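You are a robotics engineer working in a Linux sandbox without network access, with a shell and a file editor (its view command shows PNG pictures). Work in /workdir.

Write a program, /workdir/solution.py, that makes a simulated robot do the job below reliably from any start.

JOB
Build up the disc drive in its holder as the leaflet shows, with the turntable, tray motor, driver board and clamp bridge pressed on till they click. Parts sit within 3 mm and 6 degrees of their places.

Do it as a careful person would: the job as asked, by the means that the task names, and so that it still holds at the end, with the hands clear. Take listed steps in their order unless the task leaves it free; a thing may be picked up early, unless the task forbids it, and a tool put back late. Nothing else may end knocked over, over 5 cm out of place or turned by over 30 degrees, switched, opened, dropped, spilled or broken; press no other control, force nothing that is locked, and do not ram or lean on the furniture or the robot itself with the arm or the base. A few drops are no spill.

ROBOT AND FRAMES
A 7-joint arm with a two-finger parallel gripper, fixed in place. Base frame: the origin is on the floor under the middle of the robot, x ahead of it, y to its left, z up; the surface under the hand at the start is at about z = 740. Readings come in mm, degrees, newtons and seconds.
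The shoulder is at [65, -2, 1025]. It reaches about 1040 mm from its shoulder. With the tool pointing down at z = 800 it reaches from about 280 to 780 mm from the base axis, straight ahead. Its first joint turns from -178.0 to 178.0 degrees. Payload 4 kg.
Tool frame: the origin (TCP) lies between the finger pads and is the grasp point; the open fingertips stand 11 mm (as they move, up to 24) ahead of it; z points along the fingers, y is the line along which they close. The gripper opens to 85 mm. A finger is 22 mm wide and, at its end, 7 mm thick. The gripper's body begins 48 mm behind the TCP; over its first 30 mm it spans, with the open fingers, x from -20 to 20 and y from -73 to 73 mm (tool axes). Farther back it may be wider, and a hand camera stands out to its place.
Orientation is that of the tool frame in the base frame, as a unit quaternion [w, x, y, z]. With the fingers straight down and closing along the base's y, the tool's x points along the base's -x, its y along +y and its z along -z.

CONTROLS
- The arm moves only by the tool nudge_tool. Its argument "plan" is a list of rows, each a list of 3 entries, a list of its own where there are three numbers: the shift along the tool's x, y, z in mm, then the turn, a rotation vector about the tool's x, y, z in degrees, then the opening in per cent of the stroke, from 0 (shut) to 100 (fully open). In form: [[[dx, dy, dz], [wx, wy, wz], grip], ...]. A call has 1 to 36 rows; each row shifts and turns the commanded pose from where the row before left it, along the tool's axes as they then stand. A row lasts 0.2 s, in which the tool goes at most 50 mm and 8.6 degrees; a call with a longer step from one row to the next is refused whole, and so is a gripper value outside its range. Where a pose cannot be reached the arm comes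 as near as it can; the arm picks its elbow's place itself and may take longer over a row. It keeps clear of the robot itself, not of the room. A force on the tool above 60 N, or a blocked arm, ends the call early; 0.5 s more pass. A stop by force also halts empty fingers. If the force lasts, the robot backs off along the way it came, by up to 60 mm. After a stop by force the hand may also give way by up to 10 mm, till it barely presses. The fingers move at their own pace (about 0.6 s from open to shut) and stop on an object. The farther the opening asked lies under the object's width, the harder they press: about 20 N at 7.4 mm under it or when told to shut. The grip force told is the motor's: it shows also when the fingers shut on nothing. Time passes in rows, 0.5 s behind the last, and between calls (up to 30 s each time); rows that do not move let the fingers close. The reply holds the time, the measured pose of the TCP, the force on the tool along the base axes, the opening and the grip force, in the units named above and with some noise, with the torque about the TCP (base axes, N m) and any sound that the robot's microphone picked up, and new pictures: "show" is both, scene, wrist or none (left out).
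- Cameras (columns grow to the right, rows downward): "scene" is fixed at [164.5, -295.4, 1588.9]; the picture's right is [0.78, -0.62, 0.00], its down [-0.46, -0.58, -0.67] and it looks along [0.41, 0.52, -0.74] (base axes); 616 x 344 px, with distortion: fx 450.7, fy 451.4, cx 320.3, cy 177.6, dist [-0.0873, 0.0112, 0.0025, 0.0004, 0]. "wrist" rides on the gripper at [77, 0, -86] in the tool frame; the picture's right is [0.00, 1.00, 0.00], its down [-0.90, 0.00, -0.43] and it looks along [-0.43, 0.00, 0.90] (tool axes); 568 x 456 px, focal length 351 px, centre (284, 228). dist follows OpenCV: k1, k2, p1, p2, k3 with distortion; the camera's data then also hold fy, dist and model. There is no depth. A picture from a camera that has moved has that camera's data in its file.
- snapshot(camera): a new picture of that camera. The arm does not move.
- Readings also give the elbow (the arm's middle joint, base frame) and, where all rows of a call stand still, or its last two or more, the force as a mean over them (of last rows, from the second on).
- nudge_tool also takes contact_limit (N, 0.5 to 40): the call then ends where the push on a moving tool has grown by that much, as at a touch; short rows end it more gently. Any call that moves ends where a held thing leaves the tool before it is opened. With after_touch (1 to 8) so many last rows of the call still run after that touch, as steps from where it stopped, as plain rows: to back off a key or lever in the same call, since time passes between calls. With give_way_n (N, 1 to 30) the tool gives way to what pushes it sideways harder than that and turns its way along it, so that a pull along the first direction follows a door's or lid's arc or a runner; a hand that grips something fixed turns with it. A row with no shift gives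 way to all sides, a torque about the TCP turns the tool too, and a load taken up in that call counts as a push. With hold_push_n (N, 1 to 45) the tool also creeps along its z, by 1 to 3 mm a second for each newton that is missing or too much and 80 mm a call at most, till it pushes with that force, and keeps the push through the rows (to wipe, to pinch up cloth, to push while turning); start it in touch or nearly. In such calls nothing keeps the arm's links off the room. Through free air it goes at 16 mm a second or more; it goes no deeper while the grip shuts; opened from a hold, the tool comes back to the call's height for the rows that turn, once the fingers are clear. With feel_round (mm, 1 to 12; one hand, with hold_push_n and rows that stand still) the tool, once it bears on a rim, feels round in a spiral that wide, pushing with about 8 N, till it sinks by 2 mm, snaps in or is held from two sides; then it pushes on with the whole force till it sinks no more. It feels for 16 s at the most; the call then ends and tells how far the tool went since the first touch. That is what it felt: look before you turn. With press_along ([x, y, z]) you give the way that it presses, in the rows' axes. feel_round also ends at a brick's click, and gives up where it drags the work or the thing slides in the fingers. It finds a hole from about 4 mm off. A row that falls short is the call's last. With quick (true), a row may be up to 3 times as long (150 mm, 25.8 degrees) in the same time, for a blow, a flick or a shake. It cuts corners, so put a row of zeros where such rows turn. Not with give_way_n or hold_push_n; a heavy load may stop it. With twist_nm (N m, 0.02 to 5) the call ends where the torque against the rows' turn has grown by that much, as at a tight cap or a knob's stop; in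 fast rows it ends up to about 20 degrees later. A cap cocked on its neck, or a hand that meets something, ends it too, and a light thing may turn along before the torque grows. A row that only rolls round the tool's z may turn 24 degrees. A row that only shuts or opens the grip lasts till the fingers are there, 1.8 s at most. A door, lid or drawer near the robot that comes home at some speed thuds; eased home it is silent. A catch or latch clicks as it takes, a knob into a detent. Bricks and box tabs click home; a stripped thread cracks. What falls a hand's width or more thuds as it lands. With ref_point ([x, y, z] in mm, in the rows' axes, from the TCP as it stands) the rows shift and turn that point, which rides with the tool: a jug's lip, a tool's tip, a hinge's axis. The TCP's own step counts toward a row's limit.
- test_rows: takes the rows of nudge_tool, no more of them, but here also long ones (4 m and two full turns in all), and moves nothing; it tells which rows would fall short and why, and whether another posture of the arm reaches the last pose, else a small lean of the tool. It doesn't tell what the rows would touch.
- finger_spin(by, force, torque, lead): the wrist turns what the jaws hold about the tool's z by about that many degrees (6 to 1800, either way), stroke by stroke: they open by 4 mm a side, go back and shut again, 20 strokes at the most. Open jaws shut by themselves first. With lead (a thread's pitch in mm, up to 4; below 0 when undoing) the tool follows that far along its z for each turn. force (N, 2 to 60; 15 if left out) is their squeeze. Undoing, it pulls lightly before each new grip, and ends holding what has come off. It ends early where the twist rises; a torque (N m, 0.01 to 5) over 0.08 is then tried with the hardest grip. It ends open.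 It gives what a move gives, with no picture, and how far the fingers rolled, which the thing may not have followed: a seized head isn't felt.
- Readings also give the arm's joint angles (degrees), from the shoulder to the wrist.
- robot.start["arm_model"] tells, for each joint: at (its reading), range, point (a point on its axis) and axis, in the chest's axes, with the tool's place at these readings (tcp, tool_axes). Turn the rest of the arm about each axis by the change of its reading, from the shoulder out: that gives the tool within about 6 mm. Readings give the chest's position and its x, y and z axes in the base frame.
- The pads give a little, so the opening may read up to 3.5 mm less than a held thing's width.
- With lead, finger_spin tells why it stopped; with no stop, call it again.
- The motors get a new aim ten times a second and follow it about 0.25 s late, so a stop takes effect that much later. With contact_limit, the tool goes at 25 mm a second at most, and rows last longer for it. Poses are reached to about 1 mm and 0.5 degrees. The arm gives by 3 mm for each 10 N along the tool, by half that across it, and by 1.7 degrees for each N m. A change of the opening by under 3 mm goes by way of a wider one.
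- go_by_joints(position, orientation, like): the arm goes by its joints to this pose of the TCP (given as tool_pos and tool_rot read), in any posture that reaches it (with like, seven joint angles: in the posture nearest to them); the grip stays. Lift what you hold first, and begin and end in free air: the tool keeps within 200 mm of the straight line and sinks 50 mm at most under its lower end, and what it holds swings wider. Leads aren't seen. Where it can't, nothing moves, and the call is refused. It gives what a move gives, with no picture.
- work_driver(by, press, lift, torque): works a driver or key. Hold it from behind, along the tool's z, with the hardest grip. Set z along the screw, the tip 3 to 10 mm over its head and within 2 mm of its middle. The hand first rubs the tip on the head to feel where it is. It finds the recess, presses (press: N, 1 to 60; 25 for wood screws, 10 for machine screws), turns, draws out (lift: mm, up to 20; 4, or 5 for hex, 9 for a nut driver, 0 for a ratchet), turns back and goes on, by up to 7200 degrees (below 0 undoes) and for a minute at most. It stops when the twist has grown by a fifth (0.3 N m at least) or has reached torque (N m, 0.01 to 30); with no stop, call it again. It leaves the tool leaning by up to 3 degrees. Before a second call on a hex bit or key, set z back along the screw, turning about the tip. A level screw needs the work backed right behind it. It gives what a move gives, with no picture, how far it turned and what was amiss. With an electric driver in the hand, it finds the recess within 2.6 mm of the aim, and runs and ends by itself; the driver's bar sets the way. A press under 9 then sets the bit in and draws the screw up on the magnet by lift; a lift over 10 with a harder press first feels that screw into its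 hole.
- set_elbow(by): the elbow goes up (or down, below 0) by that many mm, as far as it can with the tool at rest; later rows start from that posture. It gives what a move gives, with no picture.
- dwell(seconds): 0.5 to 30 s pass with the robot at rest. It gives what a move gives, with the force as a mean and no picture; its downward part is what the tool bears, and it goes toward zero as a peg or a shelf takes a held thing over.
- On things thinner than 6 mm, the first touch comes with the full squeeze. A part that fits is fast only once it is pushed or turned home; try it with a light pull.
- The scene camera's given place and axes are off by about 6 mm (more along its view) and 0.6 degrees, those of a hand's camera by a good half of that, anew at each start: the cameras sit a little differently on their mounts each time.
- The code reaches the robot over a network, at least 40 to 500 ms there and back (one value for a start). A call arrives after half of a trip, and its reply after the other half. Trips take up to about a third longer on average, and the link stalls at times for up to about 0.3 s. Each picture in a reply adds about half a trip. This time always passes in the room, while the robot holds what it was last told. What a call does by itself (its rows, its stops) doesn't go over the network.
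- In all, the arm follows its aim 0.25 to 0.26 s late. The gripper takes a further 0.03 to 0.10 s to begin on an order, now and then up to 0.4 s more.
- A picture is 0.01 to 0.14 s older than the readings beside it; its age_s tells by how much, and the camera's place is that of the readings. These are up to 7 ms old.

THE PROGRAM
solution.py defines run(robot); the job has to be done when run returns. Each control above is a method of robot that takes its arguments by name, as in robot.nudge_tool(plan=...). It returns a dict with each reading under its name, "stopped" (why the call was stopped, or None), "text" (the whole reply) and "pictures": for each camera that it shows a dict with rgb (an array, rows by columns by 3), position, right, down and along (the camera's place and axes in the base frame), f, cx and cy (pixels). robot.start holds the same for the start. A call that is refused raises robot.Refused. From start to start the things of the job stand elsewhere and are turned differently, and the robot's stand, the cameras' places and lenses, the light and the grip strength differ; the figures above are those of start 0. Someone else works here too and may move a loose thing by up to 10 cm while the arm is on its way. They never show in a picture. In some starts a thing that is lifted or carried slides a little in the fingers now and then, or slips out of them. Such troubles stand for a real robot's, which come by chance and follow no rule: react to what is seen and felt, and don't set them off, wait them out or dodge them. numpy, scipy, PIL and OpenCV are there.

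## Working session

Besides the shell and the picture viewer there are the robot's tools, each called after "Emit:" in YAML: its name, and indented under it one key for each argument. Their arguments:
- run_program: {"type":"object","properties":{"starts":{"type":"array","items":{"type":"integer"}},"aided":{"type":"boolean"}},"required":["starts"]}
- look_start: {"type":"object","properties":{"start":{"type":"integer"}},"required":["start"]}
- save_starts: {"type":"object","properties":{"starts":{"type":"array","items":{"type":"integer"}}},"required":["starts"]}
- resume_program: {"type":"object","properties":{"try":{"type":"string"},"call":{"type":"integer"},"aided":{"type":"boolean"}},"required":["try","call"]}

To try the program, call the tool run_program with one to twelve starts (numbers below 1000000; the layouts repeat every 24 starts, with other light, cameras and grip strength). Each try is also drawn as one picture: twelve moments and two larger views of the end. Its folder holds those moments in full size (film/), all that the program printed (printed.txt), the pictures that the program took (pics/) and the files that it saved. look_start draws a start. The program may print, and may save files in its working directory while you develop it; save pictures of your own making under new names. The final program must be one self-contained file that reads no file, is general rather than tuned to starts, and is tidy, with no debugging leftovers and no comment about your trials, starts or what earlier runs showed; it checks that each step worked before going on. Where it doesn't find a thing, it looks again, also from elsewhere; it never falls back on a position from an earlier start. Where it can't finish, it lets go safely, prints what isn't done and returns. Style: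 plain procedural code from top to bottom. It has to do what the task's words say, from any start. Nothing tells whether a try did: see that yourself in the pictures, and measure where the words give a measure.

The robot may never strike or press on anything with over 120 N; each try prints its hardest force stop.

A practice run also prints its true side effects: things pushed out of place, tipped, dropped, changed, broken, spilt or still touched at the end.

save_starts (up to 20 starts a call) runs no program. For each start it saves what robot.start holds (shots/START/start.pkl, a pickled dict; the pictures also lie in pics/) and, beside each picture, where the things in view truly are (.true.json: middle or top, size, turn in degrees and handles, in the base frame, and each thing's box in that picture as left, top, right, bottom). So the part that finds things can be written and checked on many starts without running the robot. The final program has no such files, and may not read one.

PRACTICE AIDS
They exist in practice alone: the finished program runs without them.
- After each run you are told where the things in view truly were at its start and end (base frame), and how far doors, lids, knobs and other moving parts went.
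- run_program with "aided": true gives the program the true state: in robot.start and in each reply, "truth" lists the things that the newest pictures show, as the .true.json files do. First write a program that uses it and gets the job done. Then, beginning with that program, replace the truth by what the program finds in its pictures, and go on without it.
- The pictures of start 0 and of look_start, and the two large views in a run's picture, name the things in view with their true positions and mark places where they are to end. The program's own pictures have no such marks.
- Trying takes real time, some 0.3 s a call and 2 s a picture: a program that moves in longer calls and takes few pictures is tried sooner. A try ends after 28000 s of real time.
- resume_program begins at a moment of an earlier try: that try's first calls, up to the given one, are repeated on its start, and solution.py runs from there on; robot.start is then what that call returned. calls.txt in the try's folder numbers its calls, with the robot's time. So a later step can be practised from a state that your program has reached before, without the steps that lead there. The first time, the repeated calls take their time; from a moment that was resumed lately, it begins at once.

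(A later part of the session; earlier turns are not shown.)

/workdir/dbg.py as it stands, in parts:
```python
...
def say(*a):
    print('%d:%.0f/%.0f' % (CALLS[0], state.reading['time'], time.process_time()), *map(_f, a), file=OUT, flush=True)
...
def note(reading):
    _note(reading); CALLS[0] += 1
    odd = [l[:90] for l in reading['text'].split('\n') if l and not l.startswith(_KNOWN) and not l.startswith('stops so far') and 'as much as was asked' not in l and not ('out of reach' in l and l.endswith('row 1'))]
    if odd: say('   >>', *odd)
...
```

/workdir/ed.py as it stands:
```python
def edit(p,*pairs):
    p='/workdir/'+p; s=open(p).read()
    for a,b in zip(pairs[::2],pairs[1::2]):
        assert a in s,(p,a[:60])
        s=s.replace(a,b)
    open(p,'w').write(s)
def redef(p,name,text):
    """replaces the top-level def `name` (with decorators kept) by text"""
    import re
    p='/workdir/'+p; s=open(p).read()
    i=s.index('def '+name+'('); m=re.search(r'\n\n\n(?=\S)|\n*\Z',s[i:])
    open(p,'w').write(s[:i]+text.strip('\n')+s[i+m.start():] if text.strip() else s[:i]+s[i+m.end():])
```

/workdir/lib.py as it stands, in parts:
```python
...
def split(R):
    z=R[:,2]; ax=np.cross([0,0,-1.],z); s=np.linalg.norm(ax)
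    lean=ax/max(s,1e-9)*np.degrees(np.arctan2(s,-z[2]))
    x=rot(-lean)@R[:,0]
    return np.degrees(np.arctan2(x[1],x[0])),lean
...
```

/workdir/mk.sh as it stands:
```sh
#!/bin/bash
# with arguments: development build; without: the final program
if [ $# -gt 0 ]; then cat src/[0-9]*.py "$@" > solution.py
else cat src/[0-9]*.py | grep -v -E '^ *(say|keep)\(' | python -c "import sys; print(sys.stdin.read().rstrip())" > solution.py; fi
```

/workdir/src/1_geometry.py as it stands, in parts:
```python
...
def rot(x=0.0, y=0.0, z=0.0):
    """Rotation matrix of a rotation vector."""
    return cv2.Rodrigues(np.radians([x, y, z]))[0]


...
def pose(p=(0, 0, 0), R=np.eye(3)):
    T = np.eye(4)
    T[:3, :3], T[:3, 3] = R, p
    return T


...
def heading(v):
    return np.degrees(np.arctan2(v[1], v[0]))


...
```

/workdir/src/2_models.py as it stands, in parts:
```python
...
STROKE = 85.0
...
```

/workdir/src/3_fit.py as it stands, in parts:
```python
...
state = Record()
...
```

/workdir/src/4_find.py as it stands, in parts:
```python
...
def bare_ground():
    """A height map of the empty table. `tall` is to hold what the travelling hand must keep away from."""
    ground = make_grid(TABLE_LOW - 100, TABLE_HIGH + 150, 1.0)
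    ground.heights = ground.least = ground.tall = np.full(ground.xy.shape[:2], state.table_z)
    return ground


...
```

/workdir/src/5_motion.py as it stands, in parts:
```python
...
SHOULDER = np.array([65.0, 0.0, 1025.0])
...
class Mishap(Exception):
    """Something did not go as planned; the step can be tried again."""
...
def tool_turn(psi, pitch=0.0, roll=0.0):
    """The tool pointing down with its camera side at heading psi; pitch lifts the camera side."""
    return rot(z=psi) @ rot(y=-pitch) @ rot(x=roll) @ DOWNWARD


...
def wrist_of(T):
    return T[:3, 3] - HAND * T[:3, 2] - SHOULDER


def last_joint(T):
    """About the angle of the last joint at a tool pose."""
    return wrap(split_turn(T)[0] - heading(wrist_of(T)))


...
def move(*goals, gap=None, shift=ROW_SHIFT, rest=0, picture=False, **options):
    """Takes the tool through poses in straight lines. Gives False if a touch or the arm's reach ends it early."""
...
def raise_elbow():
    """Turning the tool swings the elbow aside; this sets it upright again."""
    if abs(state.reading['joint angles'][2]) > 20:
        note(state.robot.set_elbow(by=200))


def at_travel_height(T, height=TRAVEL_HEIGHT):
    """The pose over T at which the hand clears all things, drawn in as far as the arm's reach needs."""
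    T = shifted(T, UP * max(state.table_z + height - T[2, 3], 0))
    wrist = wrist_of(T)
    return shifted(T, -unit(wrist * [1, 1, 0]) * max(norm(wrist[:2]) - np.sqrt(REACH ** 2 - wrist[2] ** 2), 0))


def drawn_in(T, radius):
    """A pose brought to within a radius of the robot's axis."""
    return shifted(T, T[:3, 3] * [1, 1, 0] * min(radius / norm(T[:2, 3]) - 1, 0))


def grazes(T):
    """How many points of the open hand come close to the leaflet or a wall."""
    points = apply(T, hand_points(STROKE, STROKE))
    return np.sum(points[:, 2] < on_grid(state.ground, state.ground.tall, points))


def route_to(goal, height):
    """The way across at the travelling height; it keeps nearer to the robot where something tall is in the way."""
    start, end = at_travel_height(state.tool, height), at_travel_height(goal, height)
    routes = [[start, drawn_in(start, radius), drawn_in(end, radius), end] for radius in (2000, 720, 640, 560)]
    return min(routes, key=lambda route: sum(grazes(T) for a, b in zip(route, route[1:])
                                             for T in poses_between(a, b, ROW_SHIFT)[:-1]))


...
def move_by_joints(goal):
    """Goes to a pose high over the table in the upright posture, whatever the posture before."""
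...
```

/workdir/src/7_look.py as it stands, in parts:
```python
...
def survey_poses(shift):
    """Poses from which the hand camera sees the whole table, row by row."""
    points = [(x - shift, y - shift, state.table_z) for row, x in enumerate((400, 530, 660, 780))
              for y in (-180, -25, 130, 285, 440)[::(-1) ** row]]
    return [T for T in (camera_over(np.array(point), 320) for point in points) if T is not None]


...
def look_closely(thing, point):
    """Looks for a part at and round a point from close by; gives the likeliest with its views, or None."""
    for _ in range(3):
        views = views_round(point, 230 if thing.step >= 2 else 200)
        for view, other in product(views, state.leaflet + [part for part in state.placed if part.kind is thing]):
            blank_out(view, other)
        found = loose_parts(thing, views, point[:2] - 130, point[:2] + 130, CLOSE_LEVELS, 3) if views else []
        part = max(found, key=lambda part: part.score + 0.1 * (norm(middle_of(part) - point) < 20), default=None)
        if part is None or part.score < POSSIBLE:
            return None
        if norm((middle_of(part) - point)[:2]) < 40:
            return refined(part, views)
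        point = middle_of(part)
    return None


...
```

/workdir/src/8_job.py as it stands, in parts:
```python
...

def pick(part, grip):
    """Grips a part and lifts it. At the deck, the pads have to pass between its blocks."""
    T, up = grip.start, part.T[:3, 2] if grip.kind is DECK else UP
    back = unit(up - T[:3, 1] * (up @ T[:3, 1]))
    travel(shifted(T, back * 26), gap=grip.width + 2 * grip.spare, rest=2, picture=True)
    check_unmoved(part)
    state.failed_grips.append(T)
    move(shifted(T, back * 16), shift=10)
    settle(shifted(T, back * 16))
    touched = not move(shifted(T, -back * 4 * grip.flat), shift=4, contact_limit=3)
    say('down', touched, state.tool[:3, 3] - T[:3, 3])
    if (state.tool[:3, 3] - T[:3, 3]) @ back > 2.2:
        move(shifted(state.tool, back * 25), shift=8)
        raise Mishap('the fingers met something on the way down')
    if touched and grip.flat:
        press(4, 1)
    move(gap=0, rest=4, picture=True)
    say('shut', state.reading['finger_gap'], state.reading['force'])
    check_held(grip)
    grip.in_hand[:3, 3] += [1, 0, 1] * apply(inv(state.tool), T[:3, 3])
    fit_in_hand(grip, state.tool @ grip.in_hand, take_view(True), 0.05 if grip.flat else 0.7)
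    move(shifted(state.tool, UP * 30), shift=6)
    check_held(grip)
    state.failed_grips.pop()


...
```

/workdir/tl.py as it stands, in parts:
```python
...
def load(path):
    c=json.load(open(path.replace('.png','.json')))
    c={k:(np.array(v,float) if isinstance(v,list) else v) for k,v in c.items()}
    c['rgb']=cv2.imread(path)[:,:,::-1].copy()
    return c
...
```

```bash
cd /workdir; cat src/4_find.py | sed -n 201,420p
```

```text
def colour_samples(thing, T, view, covers=()):
    """Pixels by the colour that they should have; under None, those round the thing."""
    corners = project(view, apply(T, thing.model.corners))
    middle, size, turn = cv2.minAreaRect(np.float32(np.clip(corners, -200, 800)))
    spread = np.mgrid[-0.5:0.5:26j, -0.5:0.5:26j].reshape(2, -1).T * np.add(size, 8)
    uv, shapes = shapes_at(thing.model, T, view, middle + spread @ rot(z=turn)[:2, :2].T, covers)
    colours = np.array([c or 'any' for c in thing.model.colours] + [None])[shapes]
    return {c: uv[colours == c] for c in set(colours) - {'any'}}


def rod_likeness(T, view):
    """How much a view shows a thin, sparkling bar here, with the same ground on both sides and free ends."""
    middle = apply(T, ROD.model.middle)
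    side = unit(np.cross(T[:3, 2], camera_pose(view)[:3, 3] - middle))
    along, across = np.meshgrid(np.arange(-44, 45.0), np.arange(-6, 6.1, 0.75))
    uv = project(view, middle + along[..., None] * T[:3, 2] + across[..., None] * side)
    strip = shades(sample(view.image, uv)) * [10, 10, 5]
    clear = is_clear(view, uv).all(0)
    on_rod = clear & (abs(along[0]) < 28)
    if on_rod.sum() < 20:
        return 0.0
    uneven = norm(strip[1] - strip[-2], axis=1)
    apart = np.minimum(norm(strip - strip[1], axis=2), norm(strip - strip[-2], axis=2))
    ridge = np.clip(apart[6:11].max(0), 0, 1) / (1 + uneven ** 2)
    goes_on = np.clip(np.maximum(apart.max(0), uneven) - 0.3, 0, 1) * clear
    ends = sorted(np.median(goes_on[sign * along[0] > 33]) for sign in SIDES)
    sparkle = np.median(abs(np.diff(strip[6:11, on_rod, 2], 2)).max(0))
    darker = np.median((strip[[1, -2], :, 2].min(0) - strip[6:11, :, 2].min(0))[on_rod])
    return (np.mean(ridge[on_rod]) * (1 - 0.7 * ends[0]) * (1 - 0.3 * ends[1])
            * np.clip(sparkle / 0.25, 0.3, 1) * np.clip(2 - darker, 0, 1))


def gleam(T, views):
    """How much more it glints on a rod in this pose than beside it and past its ends."""
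    total = 0.0
    for view in views:
        side = unit(np.cross(T[:3, 2], camera_pose(view)[:3, 3] - T[:3, 3]))
        along, across = np.meshgrid(np.arange(-7.5, 68), [-4, -3, -1.2, 0, 1.2, 3, 4])
        uv = project(view, T[:3, 3] + along[..., None] * T[:3, 2] + across[..., None] * side)
        glint = sample(colour_map(view, 'glint'), uv)
        ridge = (glint[2:5].mean(0) - glint[[0, 1, 5, 6]].mean(0)) * is_clear(view, uv[3])
        total += ridge[8:-8].sum() - ridge[:8].sum() - ridge[-8:].sum()
    return total / 60 / max(len(views), 1)


def fit_rod(T, views, freedom):
    """Moves a rod to where it gleams most; freedom: rows of a shift and a turn (base axes) that it may make."""
    best = gleam(T, views)
    for size in (4, 2, 2, 1, 1, 0.5, 0.5, 0.25):
        for change in size * np.vstack([freedom, np.negative(freedom)]):
            other = shifted(turned(ROD, T, rot(*change[3:])), change[:3])
            if gleam(other, views) > best:
                T, best = other, gleam(other, views)
    return T


def colour_match(thing, T, view, covers):
    """How well the pixels on a thing have its colours, and those round it have not."""
    match = {c: sample(colour_map(view, c or thing.colour), uv[None]).mean()
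             for c, uv in colour_samples(thing, T, view, covers).items()}
    spill = match.pop(None, 0)
    return np.sqrt(match[thing.colour] * np.mean(list(match.values()))) * (1 - spill) if thing.colour in match else 0.0


def agreement(thing, T, views, covers=()):
    """How well a thing in this pose explains the views' edges and colours, from 0 to 1."""
    scores, counts = [0], [10]
    for view in views:
        support, count = edge_support(thing.model, T, view, covers)
        if count and thing is ROD:
            shine = max(gleam(T, [view]), 0)
            scores.append(shine if view.shows_change else rod_likeness(T, view) * np.sqrt(shine))
        elif count:
            scores.append(support * colour_match(thing, T, view, covers))
        counts += [count] * bool(count)
    return float(np.average(scores, weights=counts))


def best_shift(thing, T, views, radius, covers=(), loose=False):
    """Shifts a pose by up to `radius` (along x, y, z) to where edges and colours agree most; gives score and pose."""
    shifts = np.mgrid[-1:1:15j, -1:1:15j, -1:1:9j].reshape(3, -1).T * radius
    middle = apply(T, thing.model.middle)
    total = 0.1 - 1e-4 * np.square(shifts).sum(1)
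    for view in views:
        offsets = np.round(project(view, middle + shifts) - project(view, middle)).astype(int)
        reach = min(abs(offsets).max(), 40)
        scores = shift_scores(view, *visible_edges(thing.model, T, view, covers)[1:], reach)
        groups = [(c or thing.colour, uv[::1 + len(uv) // 120], 0.4 if c == thing.colour else 0.15 if c else -0.4)
                  for c, uv in colour_samples(thing, T, view, covers).items()]
        if thing is ROD:
            groups.append(('glint', project(view, apply(T, PAST_ROD_ENDS)).reshape(-1, 2), -0.3))
        for colour, uv, weight in groups:
            scores += shifted_sums(colour_map(view, colour), uv, np.full(len(uv), weight / len(uv)), reach)
        total += scores[tuple(np.clip(offsets, -reach, reach).T[::-1] + reach)]
    if loose:
        total *= resting(thing, T, shifts)
    return total.max(), shifted(T, shifts[total.argmax()])


def middle_of(part):
    return apply(part.T, part.kind.model.middle)


def turned(thing, T, R):
    """A pose turned by R (base axes) about the thing's middle."""
    middle = apply(T, thing.model.middle)
    return pose(middle, R) @ shifted(T, -middle)


def levelled(thing, T):
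    """The pose without tilt, on the ground that lies under the thing's middle."""
    axis = T[:3, 2] if thing is ROD else T[:3, :3] @ thing.lying[2]
    T = turned(thing, T, rot(*turn_onto(axis, axis * [1, 1, 0] if thing is ROD else UP)))
    floor = on_grid(state.ground, state.ground.least, apply(T, thing.model.middle))
    return shifted(T, UP * (floor - apply(T, thing.model.points)[:, 2].min()))


def not_sunk(thing, T):
    """The pose raised as far as the thing would reach into the ground."""
    points = apply(T, thing.model.points)
    return shifted(T, UP * np.clip((on_grid(state.ground, state.ground.least, points) - points[:, 2]).max(), 0, 1.5))


def fit_loose(thing, T, views, level=False):
    """A loose part fitted to the edges, free to tilt or kept level."""
    if thing is ROD:
        along, side = T[:3, 2], unit(np.cross(UP, T[:3, 2]))
        freedom = [(*side, 0, 0, 0), (0, 0, 0, 0, 0, 2), (*along, 0, 0, 0), (0, 0, 1, 0, 0, 0), (0, 0, 0, *2 * side)]
        T = fit_rod(T, views, freedom[:3] if level else freedom)
    else:
        slack = (3, 3, 0.01, 0.01, 0.01, 15) if level else (3, 3, 3, 15, 15, 15)
        T = fit(thing.model, T, views, (8, 6, 4, 3, 2, 2, 1.5)[0 if thing.step >= 2 else 2:], slack, covers=state.covers)
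    score = agreement(thing, T, views, state.covers) * resting(thing, T)[0]
    return Record(kind=thing, T=T, score=score * (1.2 if level else 1))


def best_of(thing, guesses, views, radius, count):
    """Fits the most promising guesses at a loose part, and the best one once more as lying level."""
    ranked = sorted((best_shift(thing, T, views, (radius,) * 3, state.covers, True) for T in guesses), key=lambda r: -r[0])
    best = max((fit_loose(thing, T, views) for _, T in ranked[:count]), key=lambda part: part.score)
    T = best_shift(thing, levelled(thing, best.T), views, (4, 4, 0), state.covers)[1]
    return max(best, fit_loose(thing, T, views, level=True), key=lambda part: part.score)


def polish(part, views):
    """Tries other attitudes, and then poses round the best one, until none explains the views better."""
    thing = part.kind
    angle = 150 / norm(np.ptp(thing.model.corners, axis=0)) + 4
    level = levelled(thing, part.T)
    guesses = [turned(thing, level, R) for R in attitudes(thing, level)]
    for first in (True, False, False, False):
        other = best_of(thing, guesses, views, 7 if first else 4, 8)
        if other.score > part.score + 0.005:
            part = other
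        elif not first:
            break
        guesses = [turned(thing, part.T, rot(*a * axis)) for a in (angle, -angle) for axis in np.eye(3)]
    return part


def find_parts(thing, views, low, high, levels, count, taken):
    """Possible parts of one kind within a rectangle and away from the points taken, the best first."""
    found = []
    for place in candidates(thing, views, low, high, levels, count):
        T = place @ pose(R=thing.lying) @ pose(-thing.model.middle)
        near = showing(views, place[:3, 3])
        turns = attitudes(thing, T)
        for tried in ([R for R in turns if R[2, 2] > 0.999], turns):
            part = best_of(thing, [turned(thing, T, R) for R in tried], near, 7, 3)
            if all(norm(middle_of(part) - point) > 8 for point in taken):
                if part.score > CONVINCING:
                    return [part]
                taken = [*taken, middle_of(part)] if tried is turns else taken
                found += [part] * (tried is turns)
    return sorted(found, key=lambda part: -part.score)


def right_way_round(thing, T, views):
    """A pose or its half turn, whichever has more of its edges in the views."""
    def support(T):
        shares, counts = np.transpose([edge_support(thing.model, T, view) for view in views])
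        return shares @ counts / (counts.sum() + 1)
    return max(T, T @ pose(R=rot(z=180)), key=support)


def find_fixture(thing, views, low, high, others=()):
    """The best fit of something large that stands level on the table, apart from the others."""
    found = [Record(kind=thing, T=np.eye(4), score=0.0)]
    places = candidates(thing, views, low, high, (0,), 8)
    slack = (30, 30, 0.01, 0.001, 0.001, 10)
    for place in [T for T in places if all(norm(T[:2, 3] - other.T[:2, 3]) > 120 for other in others)][:2]:
        for turn in (0, 180):
            T = place @ pose(R=rot(z=turn)) @ pose(-thing.model.middle)
            near = sorted(views, key=lambda view: -is_clear(view, project(view, apply(T, thing.model.points))).sum())
            T = fit(thing.model, T, near[:4], (24, 14, 7, 7, 5, 4, 3), slack)
            T = fit(thing.model, right_way_round(thing, T, near[:8]), near[:4], (3, 2), slack)
            found.append(Record(kind=thing, T=T, score=agreement(thing, T, near[:4])))
    return max(found, key=lambda fixture: fixture.score)


def find_leaflet(views, low, high):
    """The leaflet leans back from its foot: the long near side of the largest white patch."""
    grid = make_grid(low, high, 2.0)
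    white = np.uint8(colour_on_grid(views, 'white', grid, state.table_z) > 0.35)
    white = cv2.morphologyEx(white, cv2.MORPH_OPEN, np.ones((3, 3)))
    patches = cv2.findContours(white, cv2.RETR_EXTERNAL, cv2.CHAIN_APPROX_SIMPLE)[0]
    if not patches or cv2.contourArea(max(patches, key=cv2.contourArea)) < 1500:
        return []
    hull = cv2.convexHull(max(patches, key=cv2.contourArea))
    corners = grid.low + grid.cell * cv2.approxPolyDP(hull, 3, True)[:, 0]
    a, b = max(zip(corners, np.roll(corners, -1, 0)), key=lambda side: side[0][1] - side[1][1])
    return [Record(kind=LEAFLET, T=pose((*(a + b) / 2, state.table_z), rot(z=heading(b - a)) @ LEAFLET.lying))]
```

```bash
cd /workdir; cat src/2_models.py
```

```text
# ---------------------------------------------------------------- the things of the job
# Each thing's z points up and its y away from the drive's gear end, as it sits in the drive.

SIDES = (-1, 1)


def pin(x, y, radius, z0, z1):
    return [cylinder(x, y, radius, z0, z1 - 2), cylinder(x, y, radius, z1 - 2, z1, top_radius=radius / 2)]


def frame_shapes():
    """The drive frame in its holder; z = 0 is the frame's floor."""
    shapes = [box(0, 0, 163, 185, -8, -2.9, 'metal'), box(0, 0, 124, 168, -2.9, 0, 'black'),
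              box(-47, -58, 7.2, 41.5, 0, 8.1, 'white'), disc(-19.25, -58, 13.2, 2.3)]
    shapes += pin(3, -58, 1.9, 0, 21.1) + pin(30, -58, 2.35, 0, 14.1)
    for a in SIDES:
        shapes += [box(a * 60.6, 0, 2.8, 168, 0, 9, 'black'), box(0, a * 82.6, 124, 2.8, 0, 9, 'black'),
                   box(a * 54, -4, 9.7, 13.9, 0, 38.9, 'black'),
                   box(a * 66.6, 0, 5.6, 24, -2.9, 6.1, 'white'), box(0, a * 88.6, 16, 5.6, -2.9, 6.1, 'white')]
        shapes += pin(a * 54, -4, 2.4, 38.9, 46.9) + pin(a * 38, -20, 2.4, 0, 20.1) + pin(a * 38, 68, 2.4, 0, 20.1)
        for b in SIDES:
            shapes += [box(a * 66.6, b * 77.9, 5.6, 27, -2.9, 6.1, 'white'), disc(a * 75.9, b * 54.4, 4, -2.2),
                       box(a * 54.4, b * 88.6, 16, 5.6, -2.9, 6.1, 'white')]
    return shapes


def deck_shapes():
    shapes = [box(0, 0, 92.2, 104.1, 0, 2, 'metal'), patch(0, 20, 21.8, 41.8, 2),
              cylinder(0, -28, 13, 2, 11, 'olive'), cylinder(0, -28, 1.9, 11, 18)]
    for a in SIDES:
        shapes += [disc(a * 38, b * 44, 3, 2) for b in SIDES]
        shapes += [box(a * 17, y, 9.9, 7.6, 2, 10.8, 'black') for y in (-8, 48)]
    return shapes


def bridge_shapes():
    shapes = [box(0, 0, 122.3, 34.1, 0, 3, 'metal'), disc(0, 0, 8.5, 3)]
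    for a in SIDES:
        shapes += [disc(a * 54, 0, 2.7, 3), patch(a * 32, 0, 17.9, 9.8, 3), box(0, a * 16.3, 92, 1.5, 3, 8.7, 'metal')]
    return shapes


def damper_shapes(colour):
    return [cylinder(0, 0, 7.3, 0, 4.5, colour), cylinder(0, 0, 7.3, 6.4, 10.9, colour),
            disc(0, 0, 2.65, 10.9), disc(0, 0, 2.65, 0)]


def kind(name, colour, shapes, step, holds=(), turns=(0,), reversible=False, lying=np.eye(3)):
    """A kind of thing and the colour that marks it. turns: turns about its z that leave it the same;
    reversible: either end may be up; lying: how it usually rests."""
    return Record(name=name, colour=colour, model=make_model(shapes, step), step=step, holds=holds, turns=turns,
                  reversible=reversible, lying=lying)


def hold(at, width, depths, angles, pitch=0, roll=0):
    """A way to grip: the point between the pads, the width there, how far the fingertips go past that
    point, the headings of the tool's x in the thing's frame, and the tool's pitch and roll to its z.
    A pitch is for what lies flat and thin, where the fingertips have to touch the ground."""
    return Record(at=np.array(at, float), width=width, depths=depths, angles=angles, pitch=pitch, roll=roll)


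def fallen(thing, lying, colour):
    """The same kind of thing when it has fallen over, and the colour that marks it then."""
    return Record(**{**vars(thing), 'lying': lying, 'colour': colour})


ROUND = tuple(range(0, 360, 10))
ALONG_X, ALONG_Y = (90, 270), (0, 180)

FRAME = kind('drive frame', 'black', frame_shapes(), 3.0)
GREY_BOARD = kind('grey parts board', 'grey', [box(0, 0, 188, 238, -8, 0, 'grey'), cylinder(0, -35, 1.7, 0, 13.5)]
                  + [box(55 + a * 2.6, 85, 2.5, 43, 0, 10.6) for a in SIDES]
                  + [box(x, y, 5.7, 12, 0, 10) for x in (-68.3, -22.3) for y in (68.3, 102.3)], 3.0)
DARK_BOARD = kind('dark parts board', 'black', [box(0, 0, 149, 239, -8, 0, 'black')]
                  + [box(a * 44, 64, 7.8, 37.5, 0, 9.8) for a in SIDES]
                  + [box(a * 26, -50, 7.8, 90, 0, 9.8) for a in SIDES], 4.0)

LEAFLET = kind('leaflet', 'white', [box(0, 156, 440, 316, -2, 3, 'white')], 6.0, lying=rot(x=59))

DAMPER_HOLDS = [hold((0, 0, 5.45), 14.6, (4, 2.5, 1, -0.5), ROUND),
                hold((0, 0, 5.45), 10.9, (3, 0, -2.8), ROUND, roll=90)]
ORANGE_DAMPER = kind('orange damper', 'orange', damper_shapes('orange'), 1.0, DAMPER_HOLDS, ROUND, True)
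BLUE_DAMPER = kind('blue damper', 'blue', damper_shapes('blue'), 1.0, DAMPER_HOLDS, ROUND, True)
DECK = kind('motor deck', 'olive', deck_shapes(), 2.0, [hold((0, -28, 6.5), 26, (3.3, 2.3, 0.5), ALONG_Y),
                                                        hold((0, -8, 6.5), 43.9, (3.3, 2.3, 0.5), ALONG_X)])
ROD = kind('guide rod', 'glint', [cylinder(0, 0, 2, 0, 60, 'glint')], 1.2,
           [hold((0, 0, z), 4, (1.3, 0.5), (0, 180), 90) for z in (30, 20, 10)], ROUND, True, rot(x=-90))
SLED = kind('laser sled', 'orange', [box(0, 0, 29.4, 21.5, 0, 5.9, 'metal'), box(0, 0, 45.8, 21.6, 5.9, 11.6, 'metal'),
                           box(0, -2.5, 17.4, 13.4, 11.6, 14.9, 'black'), patch(0, 8, 40.3, 5.8, 11.6, 'orange'),
                           disc(0, -3.5, 3, 14.9, 'blue')], 1.3,
            [hold((0, 0, 8.7), 21.6, (5, 3), ALONG_Y), hold((0, 0, 8.7), 45.8, (5, 3), ALONG_X)])
TURNTABLE = kind('turntable', 'black', [cylinder(0, 0, 14.6, 0, 7.6, 'black'), disc(0, 0, 11.5, 7.6, 'black'),
                               cylinder(0, 0, 7.5, 7.6, 11.7, 'grey', 5.5)], 1.3,
                 [hold((0, 0, 3.8), 29.2, (2.6, 1.4), ROUND)], ROUND)
LARGE_GEAR = kind('large gear', 'white', [cylinder(0, 0, 20, 0, 7, 'white'), cylinder(0, 0, 6.8, 7, 11.8, 'white'),
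                                 disc(0, 0, 2.75, 11.8), disc(0, 0, 2.75, 0)], 1.3,
                  [hold((0, 0, 9.4), 13.6, (1.6,), ROUND), hold((0, 0, 3.5), 38, (2.3, 1.2), ROUND)], ROUND)
TRAY_MOTOR = kind('tray motor', 'olive', [cylinder(0, 0, 11.9, 0, 11, 'olive'), cylinder(0, 0, 4.85, 13.3, 19.1, 'yellow')],
                  1.1, [hold((0, 0, 5.5), 23.8, (2, 0.5), ROUND)], ROUND)
DOUBLE_GEAR = kind('double gear', 'yellow', [cylinder(0, 0, 6.9, 0, 13, 'yellow'), cylinder(0, 0, 18, 13, 19.1, 'yellow'),
                                   disc(0, 0, 2.1, 19.1), disc(0, 0, 2.1, 0)], 1.3,
                   [hold((0, 0, 16), 34, (4, 2.5), ROUND)], ROUND)
DRIVER_BOARD = kind('driver board', 'green', [box(0, 0, 1.6, 36.2, 0, 28, 'green'), box(2.9, 10, 4.2, 12, 20.5, 27.3, 'white'),
                                     box(1.9, -7, 2.2, 12, 10.5, 22, 'black')], 1.2,
                    [hold((0, 0, 21), 36, (6, 3), ALONG_Y)] + [hold((0, 0, 23), 36, (3, 1, -1), (0, 180), a * 90) for a in SIDES])
BRIDGE = kind('clamp bridge', 'metal', bridge_shapes(), 2.0, [hold((0, 0, 4.3), 34, (5.5, 3.2), ALONG_Y)], (0, 180))
CLAMPER = kind('disc clamper', 'white', [cylinder(0, 0, 7.3, 0, 5, 'white'), cylinder(0, 0, 13, 5, 18.1, 'white'),
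                                cylinder(0, 0, 13, 18.1, 19.1, 'white', 12), disc(0, 0, 8, 19.1, 'metal')], 1.2,
               [hold((0, 0, 12), 26, (5, 3), ROUND)], ROUND)

FALLEN = ([fallen(SLED, rot(x=turn), 'metal') for turn in (90, -90, 180)]
          + [fallen(DRIVER_BOARD, rot(y=turn), 'green') for turn in (90, -90)])


def step(thing, seat, entry, clicks=False):
    """A step of the leaflet: the seat in the frame, and how far over the seat the part first engages."""
    return Record(kind=thing, seat=seat, entry=entry, clicks=clicks)


STEPS = [step(BLUE_DAMPER, pose((-38, 68, 0)), 20), step(BLUE_DAMPER, pose((38, 68, 0)), 20),
         step(ORANGE_DAMPER, pose((-38, -20, 0)), 20), step(ORANGE_DAMPER, pose((38, -20, 0)), 20),
         step(DECK, pose((0, 24, 11)), 9),
         step(ROD, pose((-17, 14, 19), rot(x=-90)), 5), step(ROD, pose((17, 14, 19), rot(x=-90)), 5),
         step(SLED, pose((0, 44, 15.3)), 6),
         step(TURNTABLE, pose((0, -4, 23)), 6, True),
         step(LARGE_GEAR, pose((30, -58, 0)), 14), step(TRAY_MOTOR, pose((-19.25, -58, 0)), 2.5, True),
         step(DOUBLE_GEAR, pose((3, -58, 0)), 21),
         step(DRIVER_BOARD, pose((-47, -58, 0)), 8, True),
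         step(BRIDGE, pose((0, -4, 39)), 8, True),
         step(CLAMPER, pose((0, -4, 37)), 5)]


# ---------------------------------------------------------------- the hand

STROKE = 85.0
PAD_WIDTH, PAD_THICKNESS = 22.0, 6.7
CAMERA_IN_TOOL = pose((76.8, 0, -86), rot(y=-25.5) @ rot(z=90))


def fingertip(gap):
    """How far the fingertips stand ahead of the TCP at this opening."""
    return float(np.interp(gap, [0, 12, 25, 38, 51, 68, 85], [24.1, 24.2, 23.9, 22.8, 20.8, 16.6, 11]))


def finger_shapes(gap, inner_gap=None):
    """Pads and links at an opening; with inner_gap, the pads sweep on to that one."""
    inner_gap = gap if inner_gap is None else inner_gap
    tip, outer = fingertip(gap), gap / 2 + PAD_THICKNESS
    shapes = []
    for a in SIDES:
        shapes += [box(0, a * (outer + inner_gap / 2) / 2, PAD_WIDTH, outer - inner_gap / 2, tip - 37.5, fingertip(inner_gap)),
                   box(0, a * (outer + 3.5), 16, 7, tip - 37.5, tip - 10),
                   box(0, a * (gap / 2 + 13), 36, 25, tip - 70, tip - 35),
                   box(0, a * (gap / 4 + 36), 26, 28, -70, tip - 46)]
    return shapes


BODY_SHAPES = [box(0, 0, 40, 146, -78, -48), box(12, 0, 126, 100, -200, -78), box(77, 0, 48, 48, -125, -68),
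               box(0, 0, 100, 100, -360, -200)]


def surface_points(shapes, step):
    points = []
    for s in shapes:
        last = np.ceil((s.high - s.low) / step).astype(int)
        index = np.array(list(np.ndindex(*last + 1)))
        points.append(s.low + index[((index == 0) | (index == last)).any(1)] / last * (s.high - s.low))
    return np.vstack(points)


@lru_cache(None)
def pad_points(gap, inner_gap):
    return surface_points(finger_shapes(gap, inner_gap)[::4], 2.8)


@lru_cache(None)
def hand_points(gap, inner_gap):
    """Points all over the hand, while the fingers move between two openings."""
    return np.vstack([pad_points(gap, inner_gap), surface_points(finger_shapes(gap), 8), surface_points(BODY_SHAPES, 20)])
```

```bash
cd /workdir; cat t9.py; python - <<'P'
import pickle,numpy as np,cv2
def last(run,call,tag):
    L,_=pickle.load(open('/workdir/runs/%s/log.pkl'%run,'rb'))
    e=[e for e in L if e['call']<=call and e['tag']==tag and 'cam' in e][-1]
    return e['cam']['rgb']
ims=[last('024_start11',339,'frame'),last('024_start2',400,'frame'),last('024_start5',560,'frame'),last('024_start5',188,'found')]
cv2.imwrite('v/a.png',np.vstack([np.hstack(ims[:2]),np.hstack(ims[2:])])[...,::-1])
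P
```

```text
# t9.py RUN:call[,call..] ... [size]  crops of logged pictures with the believed pose
from dv import *
ims=[]; size=int(sys.argv[-1]) if sys.argv[-1].isdigit() else 130
for a in sys.argv[1:]:
    if ':' not in a: continue
    r,cs=a.split(':'); L=runlog(r)
    for c in map(int,cs.split(',')):
        e=[e for e in L if e['call']==c and 'cam' in e][-1]; v=make_view(e['cam'],e['finger_gap'],e['tag']=='hand')
        if 'kind' in e:
            K=KINDS[e['kind']]; T=e['tool']@e['grip'] if e['tag']=='hand' else e['T']
            im=show(v,[(K.model,T)],s=300/size,at=apply(T,K.model.middle),size=size)
        else: im=cv2.resize(show(v,s=1),(374,301))
        ims.append(label(im,'%s %d %s'%(r[-2:],c,e['tag'])))
save('v/a.png',grid(ims,4))
```

View /workdir/v/a.png

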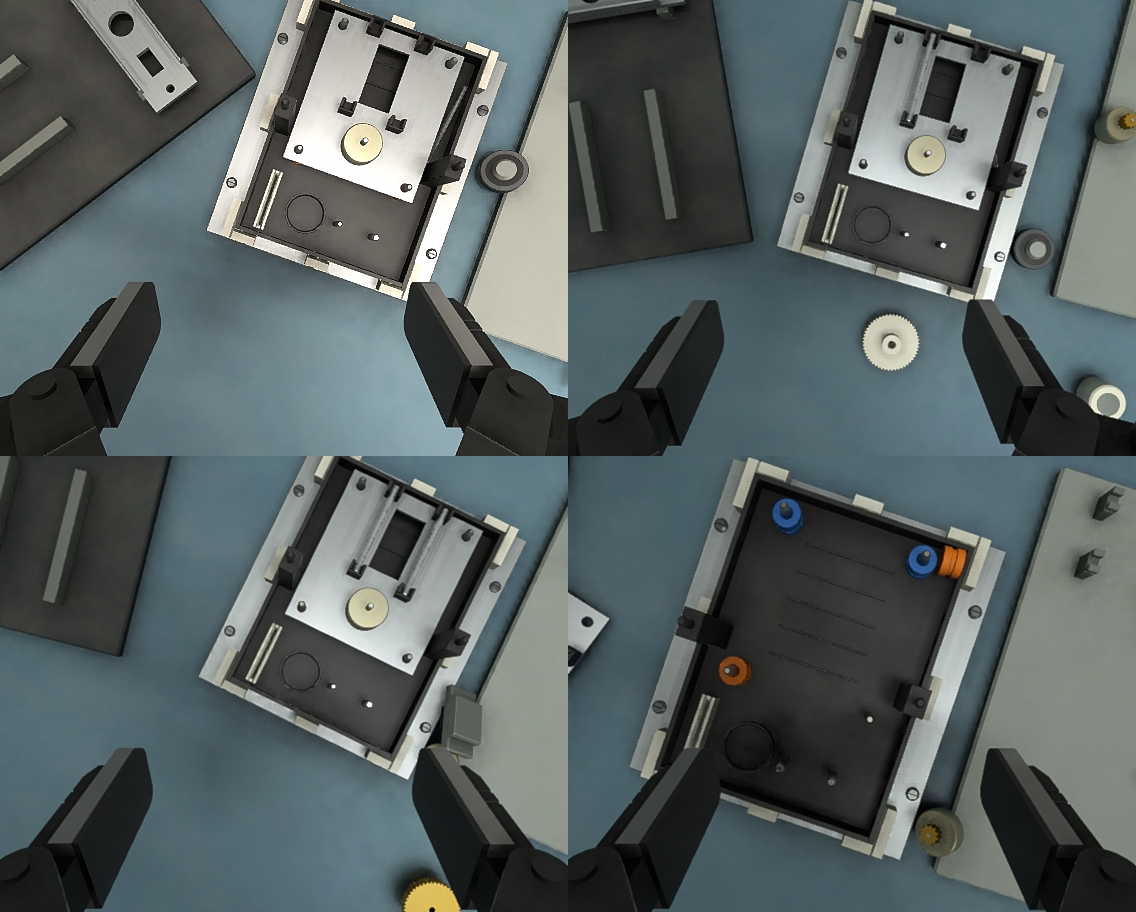

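```bash
cd /workdir; cp -r src old/src_024; cat ed.py; grep -n "raise_elbow\|move_by_joints" src/*.py; python - <<'P'
import pickle,glob,numpy as np
J=[]
for f in glob.glob('/workdir/runs/02[0-4]*/log.pkl'):
    if '024_start7' in f: continue
    L,_=pickle.load(open(f,'rb'))
    for e in L: J.append((f.split('/')[3],e['call'],e['tag'],e['joint angles']))
A=np.array([j[3] for j in J]); print(len(A)); print(np.percentile(A,[0,0.5,5,50,95,99.5,100],axis=0).round())
for j in J:
    a=j[3]
    if (a[5]<0 and abs(a[4])>60) or abs(a[2])>55 or abs(a[4])>110: print(j[:3],np.round(a))
print([ (j['range']) for j in pickle.load(open('/workdir/shots/0/start.pkl','rb'))['arm_model']['joints']] if 0 else pickle.load(open(glob.glob('/workdir/shots/*/start.pkl')[0],'rb'))['arm_model'].keys())
P
```

```text
def edit(p,*pairs):
    p='/workdir/'+p; s=open(p).read()
    for a,b in zip(pairs[::2],pairs[1::2]):
        assert a in s,(p,a[:60])
        s=s.replace(a,b)
    open(p,'w').write(s)
def redef(p,name,text):
    """replaces the top-level def `name` (with decorators kept) by text"""
    import re
    p='/workdir/'+p; s=open(p).read()
    i=s.index('def '+name+'('); m=re.search(r'\n\n\n(?=\S)|\n*\Z',s[i:])
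    open(p,'w').write(s[:i]+text.strip('\n')+s[i+m.start():] if text.strip() else s[:i]+s[i+m.end():])
src/5_motion.py:84:def raise_elbow():
src/5_motion.py:122:        raise_elbow()
src/5_motion.py:127:def move_by_joints(goal):
src/7_look.py:20:        raise_elbow()
src/7_look.py:33:    raise_elbow()
src/7_look.py:94:    move_by_joints(survey_poses(0)[0])
src/8_job.py:237:            raise_elbow()
4814
[[ -84.  -16.  -67.    2. -129.  -47. -130.]
 [ -52.   -6.  -48.   20.  -56.   -5. -104.]
 [ -22.   -1.  -22.   56.  -34.    1.  -34.]
 [  20.   29.    6.  111.   -7.   27.    6.]
 [  52.   61.   34.  134.   22.   70.   59.]
 [  73.   77.   55.  138.   66.   96.  107.]
 [  92.   86.   72.  139.  104.  114.  153.]]
('024_start5', 239, 'view') [ 47. -16.  71. 131.  26.  42. -29.]
('024_start5', 241, 'view') [ 61.  -5.  72. 124.   6.  53.  -6.]
('024_start5', 321, 'hand') [ 53.  55.  56.  87. -49.  65. -46.]
('024_start5', 537, 'view') [ 24.  -7.  56. 131.  11.  39. -12.]
('024_start5', 552, 'view') [ 27.   4.  58. 131. -11.  22.  12.]
('024_start5', 909, 'view') [ 29.  -7.  62. 130.  11.  39. -11.]
('024_start5', 968, 'view') [ 34.  -9.  64. 131.  15.  39. -15.]
('024_start5', 970, 'view') [ 45.  -2.  56. 124.   3.  53.  -3.]
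('024_start5', 985, 'view') [ 27.   5.  59. 131. -14.  22.  15.]
('024_start5', 1072, 'view') [ 29.  -6.  62. 130.  10.  38. -11.]
('024_start5', 1090, 'view') [ 29.   4.  61. 131. -13.  23.  14.]
('024_start5', 1252, 'before') [  54.   39.   44.  135. -125.   27.  -26.]
('024_start5', 1258, 'hand') [  52.   46.   44.  134. -129.   34.  -23.]
('024_start5', 1343, 'view') [ 64.  25.  31. 137.  71.  -9. -82.]
('024_start5', 1461, 'view') [ 40. -11.  68. 131.  19.  40. -20.]
('024_start5', 1553, 'view') [ 27.  -6.  60. 130.  11.  39. -11.]
('024_start5', 1568, 'view') [ 27.   4.  59. 131. -14.  23.  16.]
('024_start5', 1639, 'before') [  62.   85.   58.   28.  -11.   98. -103.]
('024_start11', 457, 'frame') [-27.  38. -56. 114.  66.  32. -50.]
('021_start19', 187, 'hand') [ 44.  77.  64. 110. -17.  44. -96.]
('021_start19', 301, 'hand') [  41.   72.   57.  109.   -6.   43. -108.]
('021_start19', 489, 'before') [ 57.  83.  66.  63. -13.  56. -88.]
('021_start19', 495, 'hand') [ 57.  86.  66.  60. -15.  56. -89.]
('022_start7', 9, 'view') [-21.  -0. -59. 134.  -3.  21.   5.]
('021_start10', 100, 'view') [ 44.  27.  -9. 130. -61.  -4.  63.]
('021_start6', 246, 'before') [ 79.  44.  48. 125.  66.  -7.  64.]
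('022_start2', 600, 'hand') [-15.  61. -62.  86.  56.  67.  33.]
('022_start2', 606, 'released') [-15.  60. -62.  87.  55.  66.  34.]
('022_start2', 612, 'view') [-19.  23.   1. 134.  70.  -5. -60.]
('022_start2', 615, 'view') [-28.  23.   5. 134.  72.  -7. -62.]
('022_start2', 618, 'before') [-60.  64. -67.  92.  56.  61.  40.]
('022_start2', 704, 'view') [ 23.  -7.  56. 130.  10.  39. -10.]
('021_start3', 133, 'hand') [  43.   75.   62.  110.  -14.   44. -100.]
('021_start3', 156, 'seat') [-15.  64. -64.  77.  54.  67.  21.]
('021_start3', 306, 'view') [ 22.  -6.  56. 131.   9.  38. -10.]
('024_start2', 75, 'found') [ 65.  23.  57. 133. -35.  34.  28.]
('022_start11', 334, 'view') [ 25.  -6.  58. 131.  10.  38. -10.]
('022_start11', 349, 'view') [ 26.   4.  57. 131. -13.  22.  14.]
dict_keys(['at', 'range', 'point', 'axis', 'slides', 'tcp', 'tool_axes'])
```

```bash
cd /workdir; python - <<'P'
from ed import *
redef('src/5_motion.py','raise_elbow','')
redef('src/5_motion.py','move_by_joints','')
edit('src/5_motion.py','def grazes(T):','''def move_by_joints(goal):
    """Goes to a pose high over the table in the upright posture, whatever the posture before."""
    x, y, z, w = Rotation.from_matrix(goal[:3, :3]).as_quat()
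    with suppress(state.robot.Refused):
        note(state.robot.go_by_joints(position=goal[:3, 3].tolist(), orientation=[w, x, y, z],
                                      like=[heading(wrist_of(goal)), 10, 0, 100, 0, 50, last_joint(goal)]))


def straighten_arm(stuck=False):
    """Turning the tool swings the elbow aside and may flip the wrist; this sets the arm upright again."""
    if abs(state.reading['joint angles'][2]) > 20:
        note(state.robot.set_elbow(by=200))
    swivel, _, twist, bend = state.reading['joint angles'][2:6]
    if stuck or abs(swivel) > 50 or abs(twist) > 60 and bend < -15:
        say('NOTE by joints', state.reading['joint angles'])
        high = at_travel_height(state.tool, 220)
        move(high, drawn_in(high, 540))
        psi = heading(high[:3, 3] - SHOULDER)
        move_by_joints(pose(SHOULDER + rot(z=psi) @ [430, 0, -50], tool_turn(psi)))


def grazes(T):''',
'''    for _ in range(3):
        arrived = move(*route_to(goal, height), goal, **options)
        if arrived or state.reading['stopped']:
            break
        raise_elbow()
    if not arrived:
        raise Mishap('a move ended early (%s)' % (state.reading['stopped'] or 'out of reach'))
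''','''    for attempt in range(3):
        if move(*route_to(goal, height), goal, **options):
            return
        if state.reading['stopped']:
            break
        straighten_arm(stuck=attempt == 1)
    raise Mishap('a move ended early (%s)' % (state.reading['stopped'] or 'out of reach'))
''')
edit('src/7_look.py','raise_elbow()','straighten_arm()')
edit('src/8_job.py','raise_elbow()','straighten_arm()',"            pick(part, grip)\n","            straighten_arm()\n            pick(part, grip)\n")
P
cat > x4.py <<'P'


def run(robot):
    state.robot, state.gap, state.table_z = robot, STROKE, 740.0
    state.sounds, state.placed, state.offsets, state.leaflet = [], [], [], []
    note(robot.start); state.ground = bare_ground(); state.mount = np.eye(4)
    move_by_joints(survey_poses(0)[0])
    for p, like in (([276, 367, 900], [26, 39, -51, 111, -136, -46, 132]), ([341, 278, 900], [-5, 74, -101, 126, -95, -84, 110]), ([600, 100, 900], [10, 50, 0, 80, -170, -50, 150])):
        T = pose(p, tool_turn(heading(p), 25)); x, y, z, w = Rotation.from_matrix(T[:3, :3]).as_quat()
        move(at_travel_height(state.tool, 260))
        try: note(robot.go_by_joints(position=[p[0], p[1], 1000], orientation=[w, x, y, z], like=like))
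        except robot.Refused as e: print('refused', e)
        move(T)
        print(state.reading['joint angles']); straighten_arm(); print('->', state.reading['joint angles'], state.reading['tool_pos'])
P
sh mk.sh dbg.py x4.py
```

```text
(no output)
```

Emit:
run_program:
  starts: [2]
  aided: true

```text
start 2: the program ran to its end; ended at 92 s after 19 calls; force stops 0; side effects: none; picture: runs/025_start2/film.png
truly, at the start (base frame, mm): orange damper middle [653.0, -40.0, 753.0], turned -48.0 degrees; orange damper middle [711.0, -192.0, 745.0], turned -39.0 degrees; blue damper middle [421.0, 61.0, 745.0], turned -159.0 degrees; blue damper middle [593.0, 6.0, 753.0], turned -164.0 degrees; motor deck middle [481.0, 402.0, 761.0], turned 118.0 degrees; guide rod middle [541.0, -174.0, 747.0], turned -12.0 degrees; guide rod middle [564.0, -78.0, 750.0], turned 99.0 degrees; laser sled middle [741.0, 157.0, 748.0], turned 108.0 degrees; large gear middle [434.0, 133.0, 746.0], turned 4.0 degrees; double gear middle [418.0, -101.0, 749.0], turned 97.0 degrees; disc clamper middle [438.0, -22.0, 749.0], turned -59.0 degrees; turntable middle [528.0, 52.0, 746.0], turned -95.0 degrees; tray motor middle [627.0, 25.0, 757.0], turned -176.0 degrees; driver board middle [708.0, -116.0, 762.0], turned -88.0 degrees; clamp bridge middle [609.0, 397.0, 762.0], turned -64.0 degrees; red plug middle [475.0, -256.0, 746.0], turned 90.0 degrees
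truly, at the end (base frame, mm): orange damper middle [653.0, -40.0, 753.0], turned -48.0 degrees; orange damper middle [711.0, -192.0, 745.0], turned -39.0 degrees; blue damper middle [421.0, 61.0, 745.0], turned -159.0 degrees; blue damper middle [593.0, 6.0, 753.0], turned -164.0 degrees; motor deck middle [481.0, 402.0, 761.0], turned 118.0 degrees; guide rod middle [541.0, -174.0, 747.0], turned -12.0 degrees; guide rod middle [564.0, -78.0, 750.0], turned 99.0 degrees; laser sled middle [741.0, 157.0, 748.0], turned 108.0 degrees; large gear middle [434.0, 133.0, 746.0], turned 4.0 degrees; double gear middle [418.0, -101.0, 749.0], turned 97.0 degrees; disc clamper middle [438.0, -22.0, 749.0], turned -59.0 degrees; turntable middle [528.0, 52.0, 746.0], turned -95.0 degrees; tray motor middle [627.0, 25.0, 757.0], turned -176.0 degrees; driver board middle [708.0, -116.0, 762.0], turned -88.0 degrees; clamp bridge middle [609.0, 397.0, 762.0], turned -64.0 degrees; drive frame middle [570.0, 150.0, 770.0], turned -90.0 degrees
[24.7, 21.6, -47.4, 126.9, -118.8, -24.7, 112.9]
-> [59.2, 20.7, -0.2, 94.4, 0.2, 65.0, 0.7] [280.0, 372.4, 975.1]
[-6.5, 60.6, -101.7, 132.0, -93.7, -78.6, 88.2]
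-> [43.9, 20.9, -0.7, 94.2, 0.1, 65.1, 0.6] [368.6, 305.4, 975.4]
[-13.5, 32.1, -35.2, 105.9, -135.1, -27.9, 139.3]
-> [10.0, 20.7, -0.4, 94.4, 0.0, 64.6, 0.3] [487.3, 79.9, 975.3]
```

```bash
cd /workdir; sh mk.sh dbg.py
```

```text
(no output)
```

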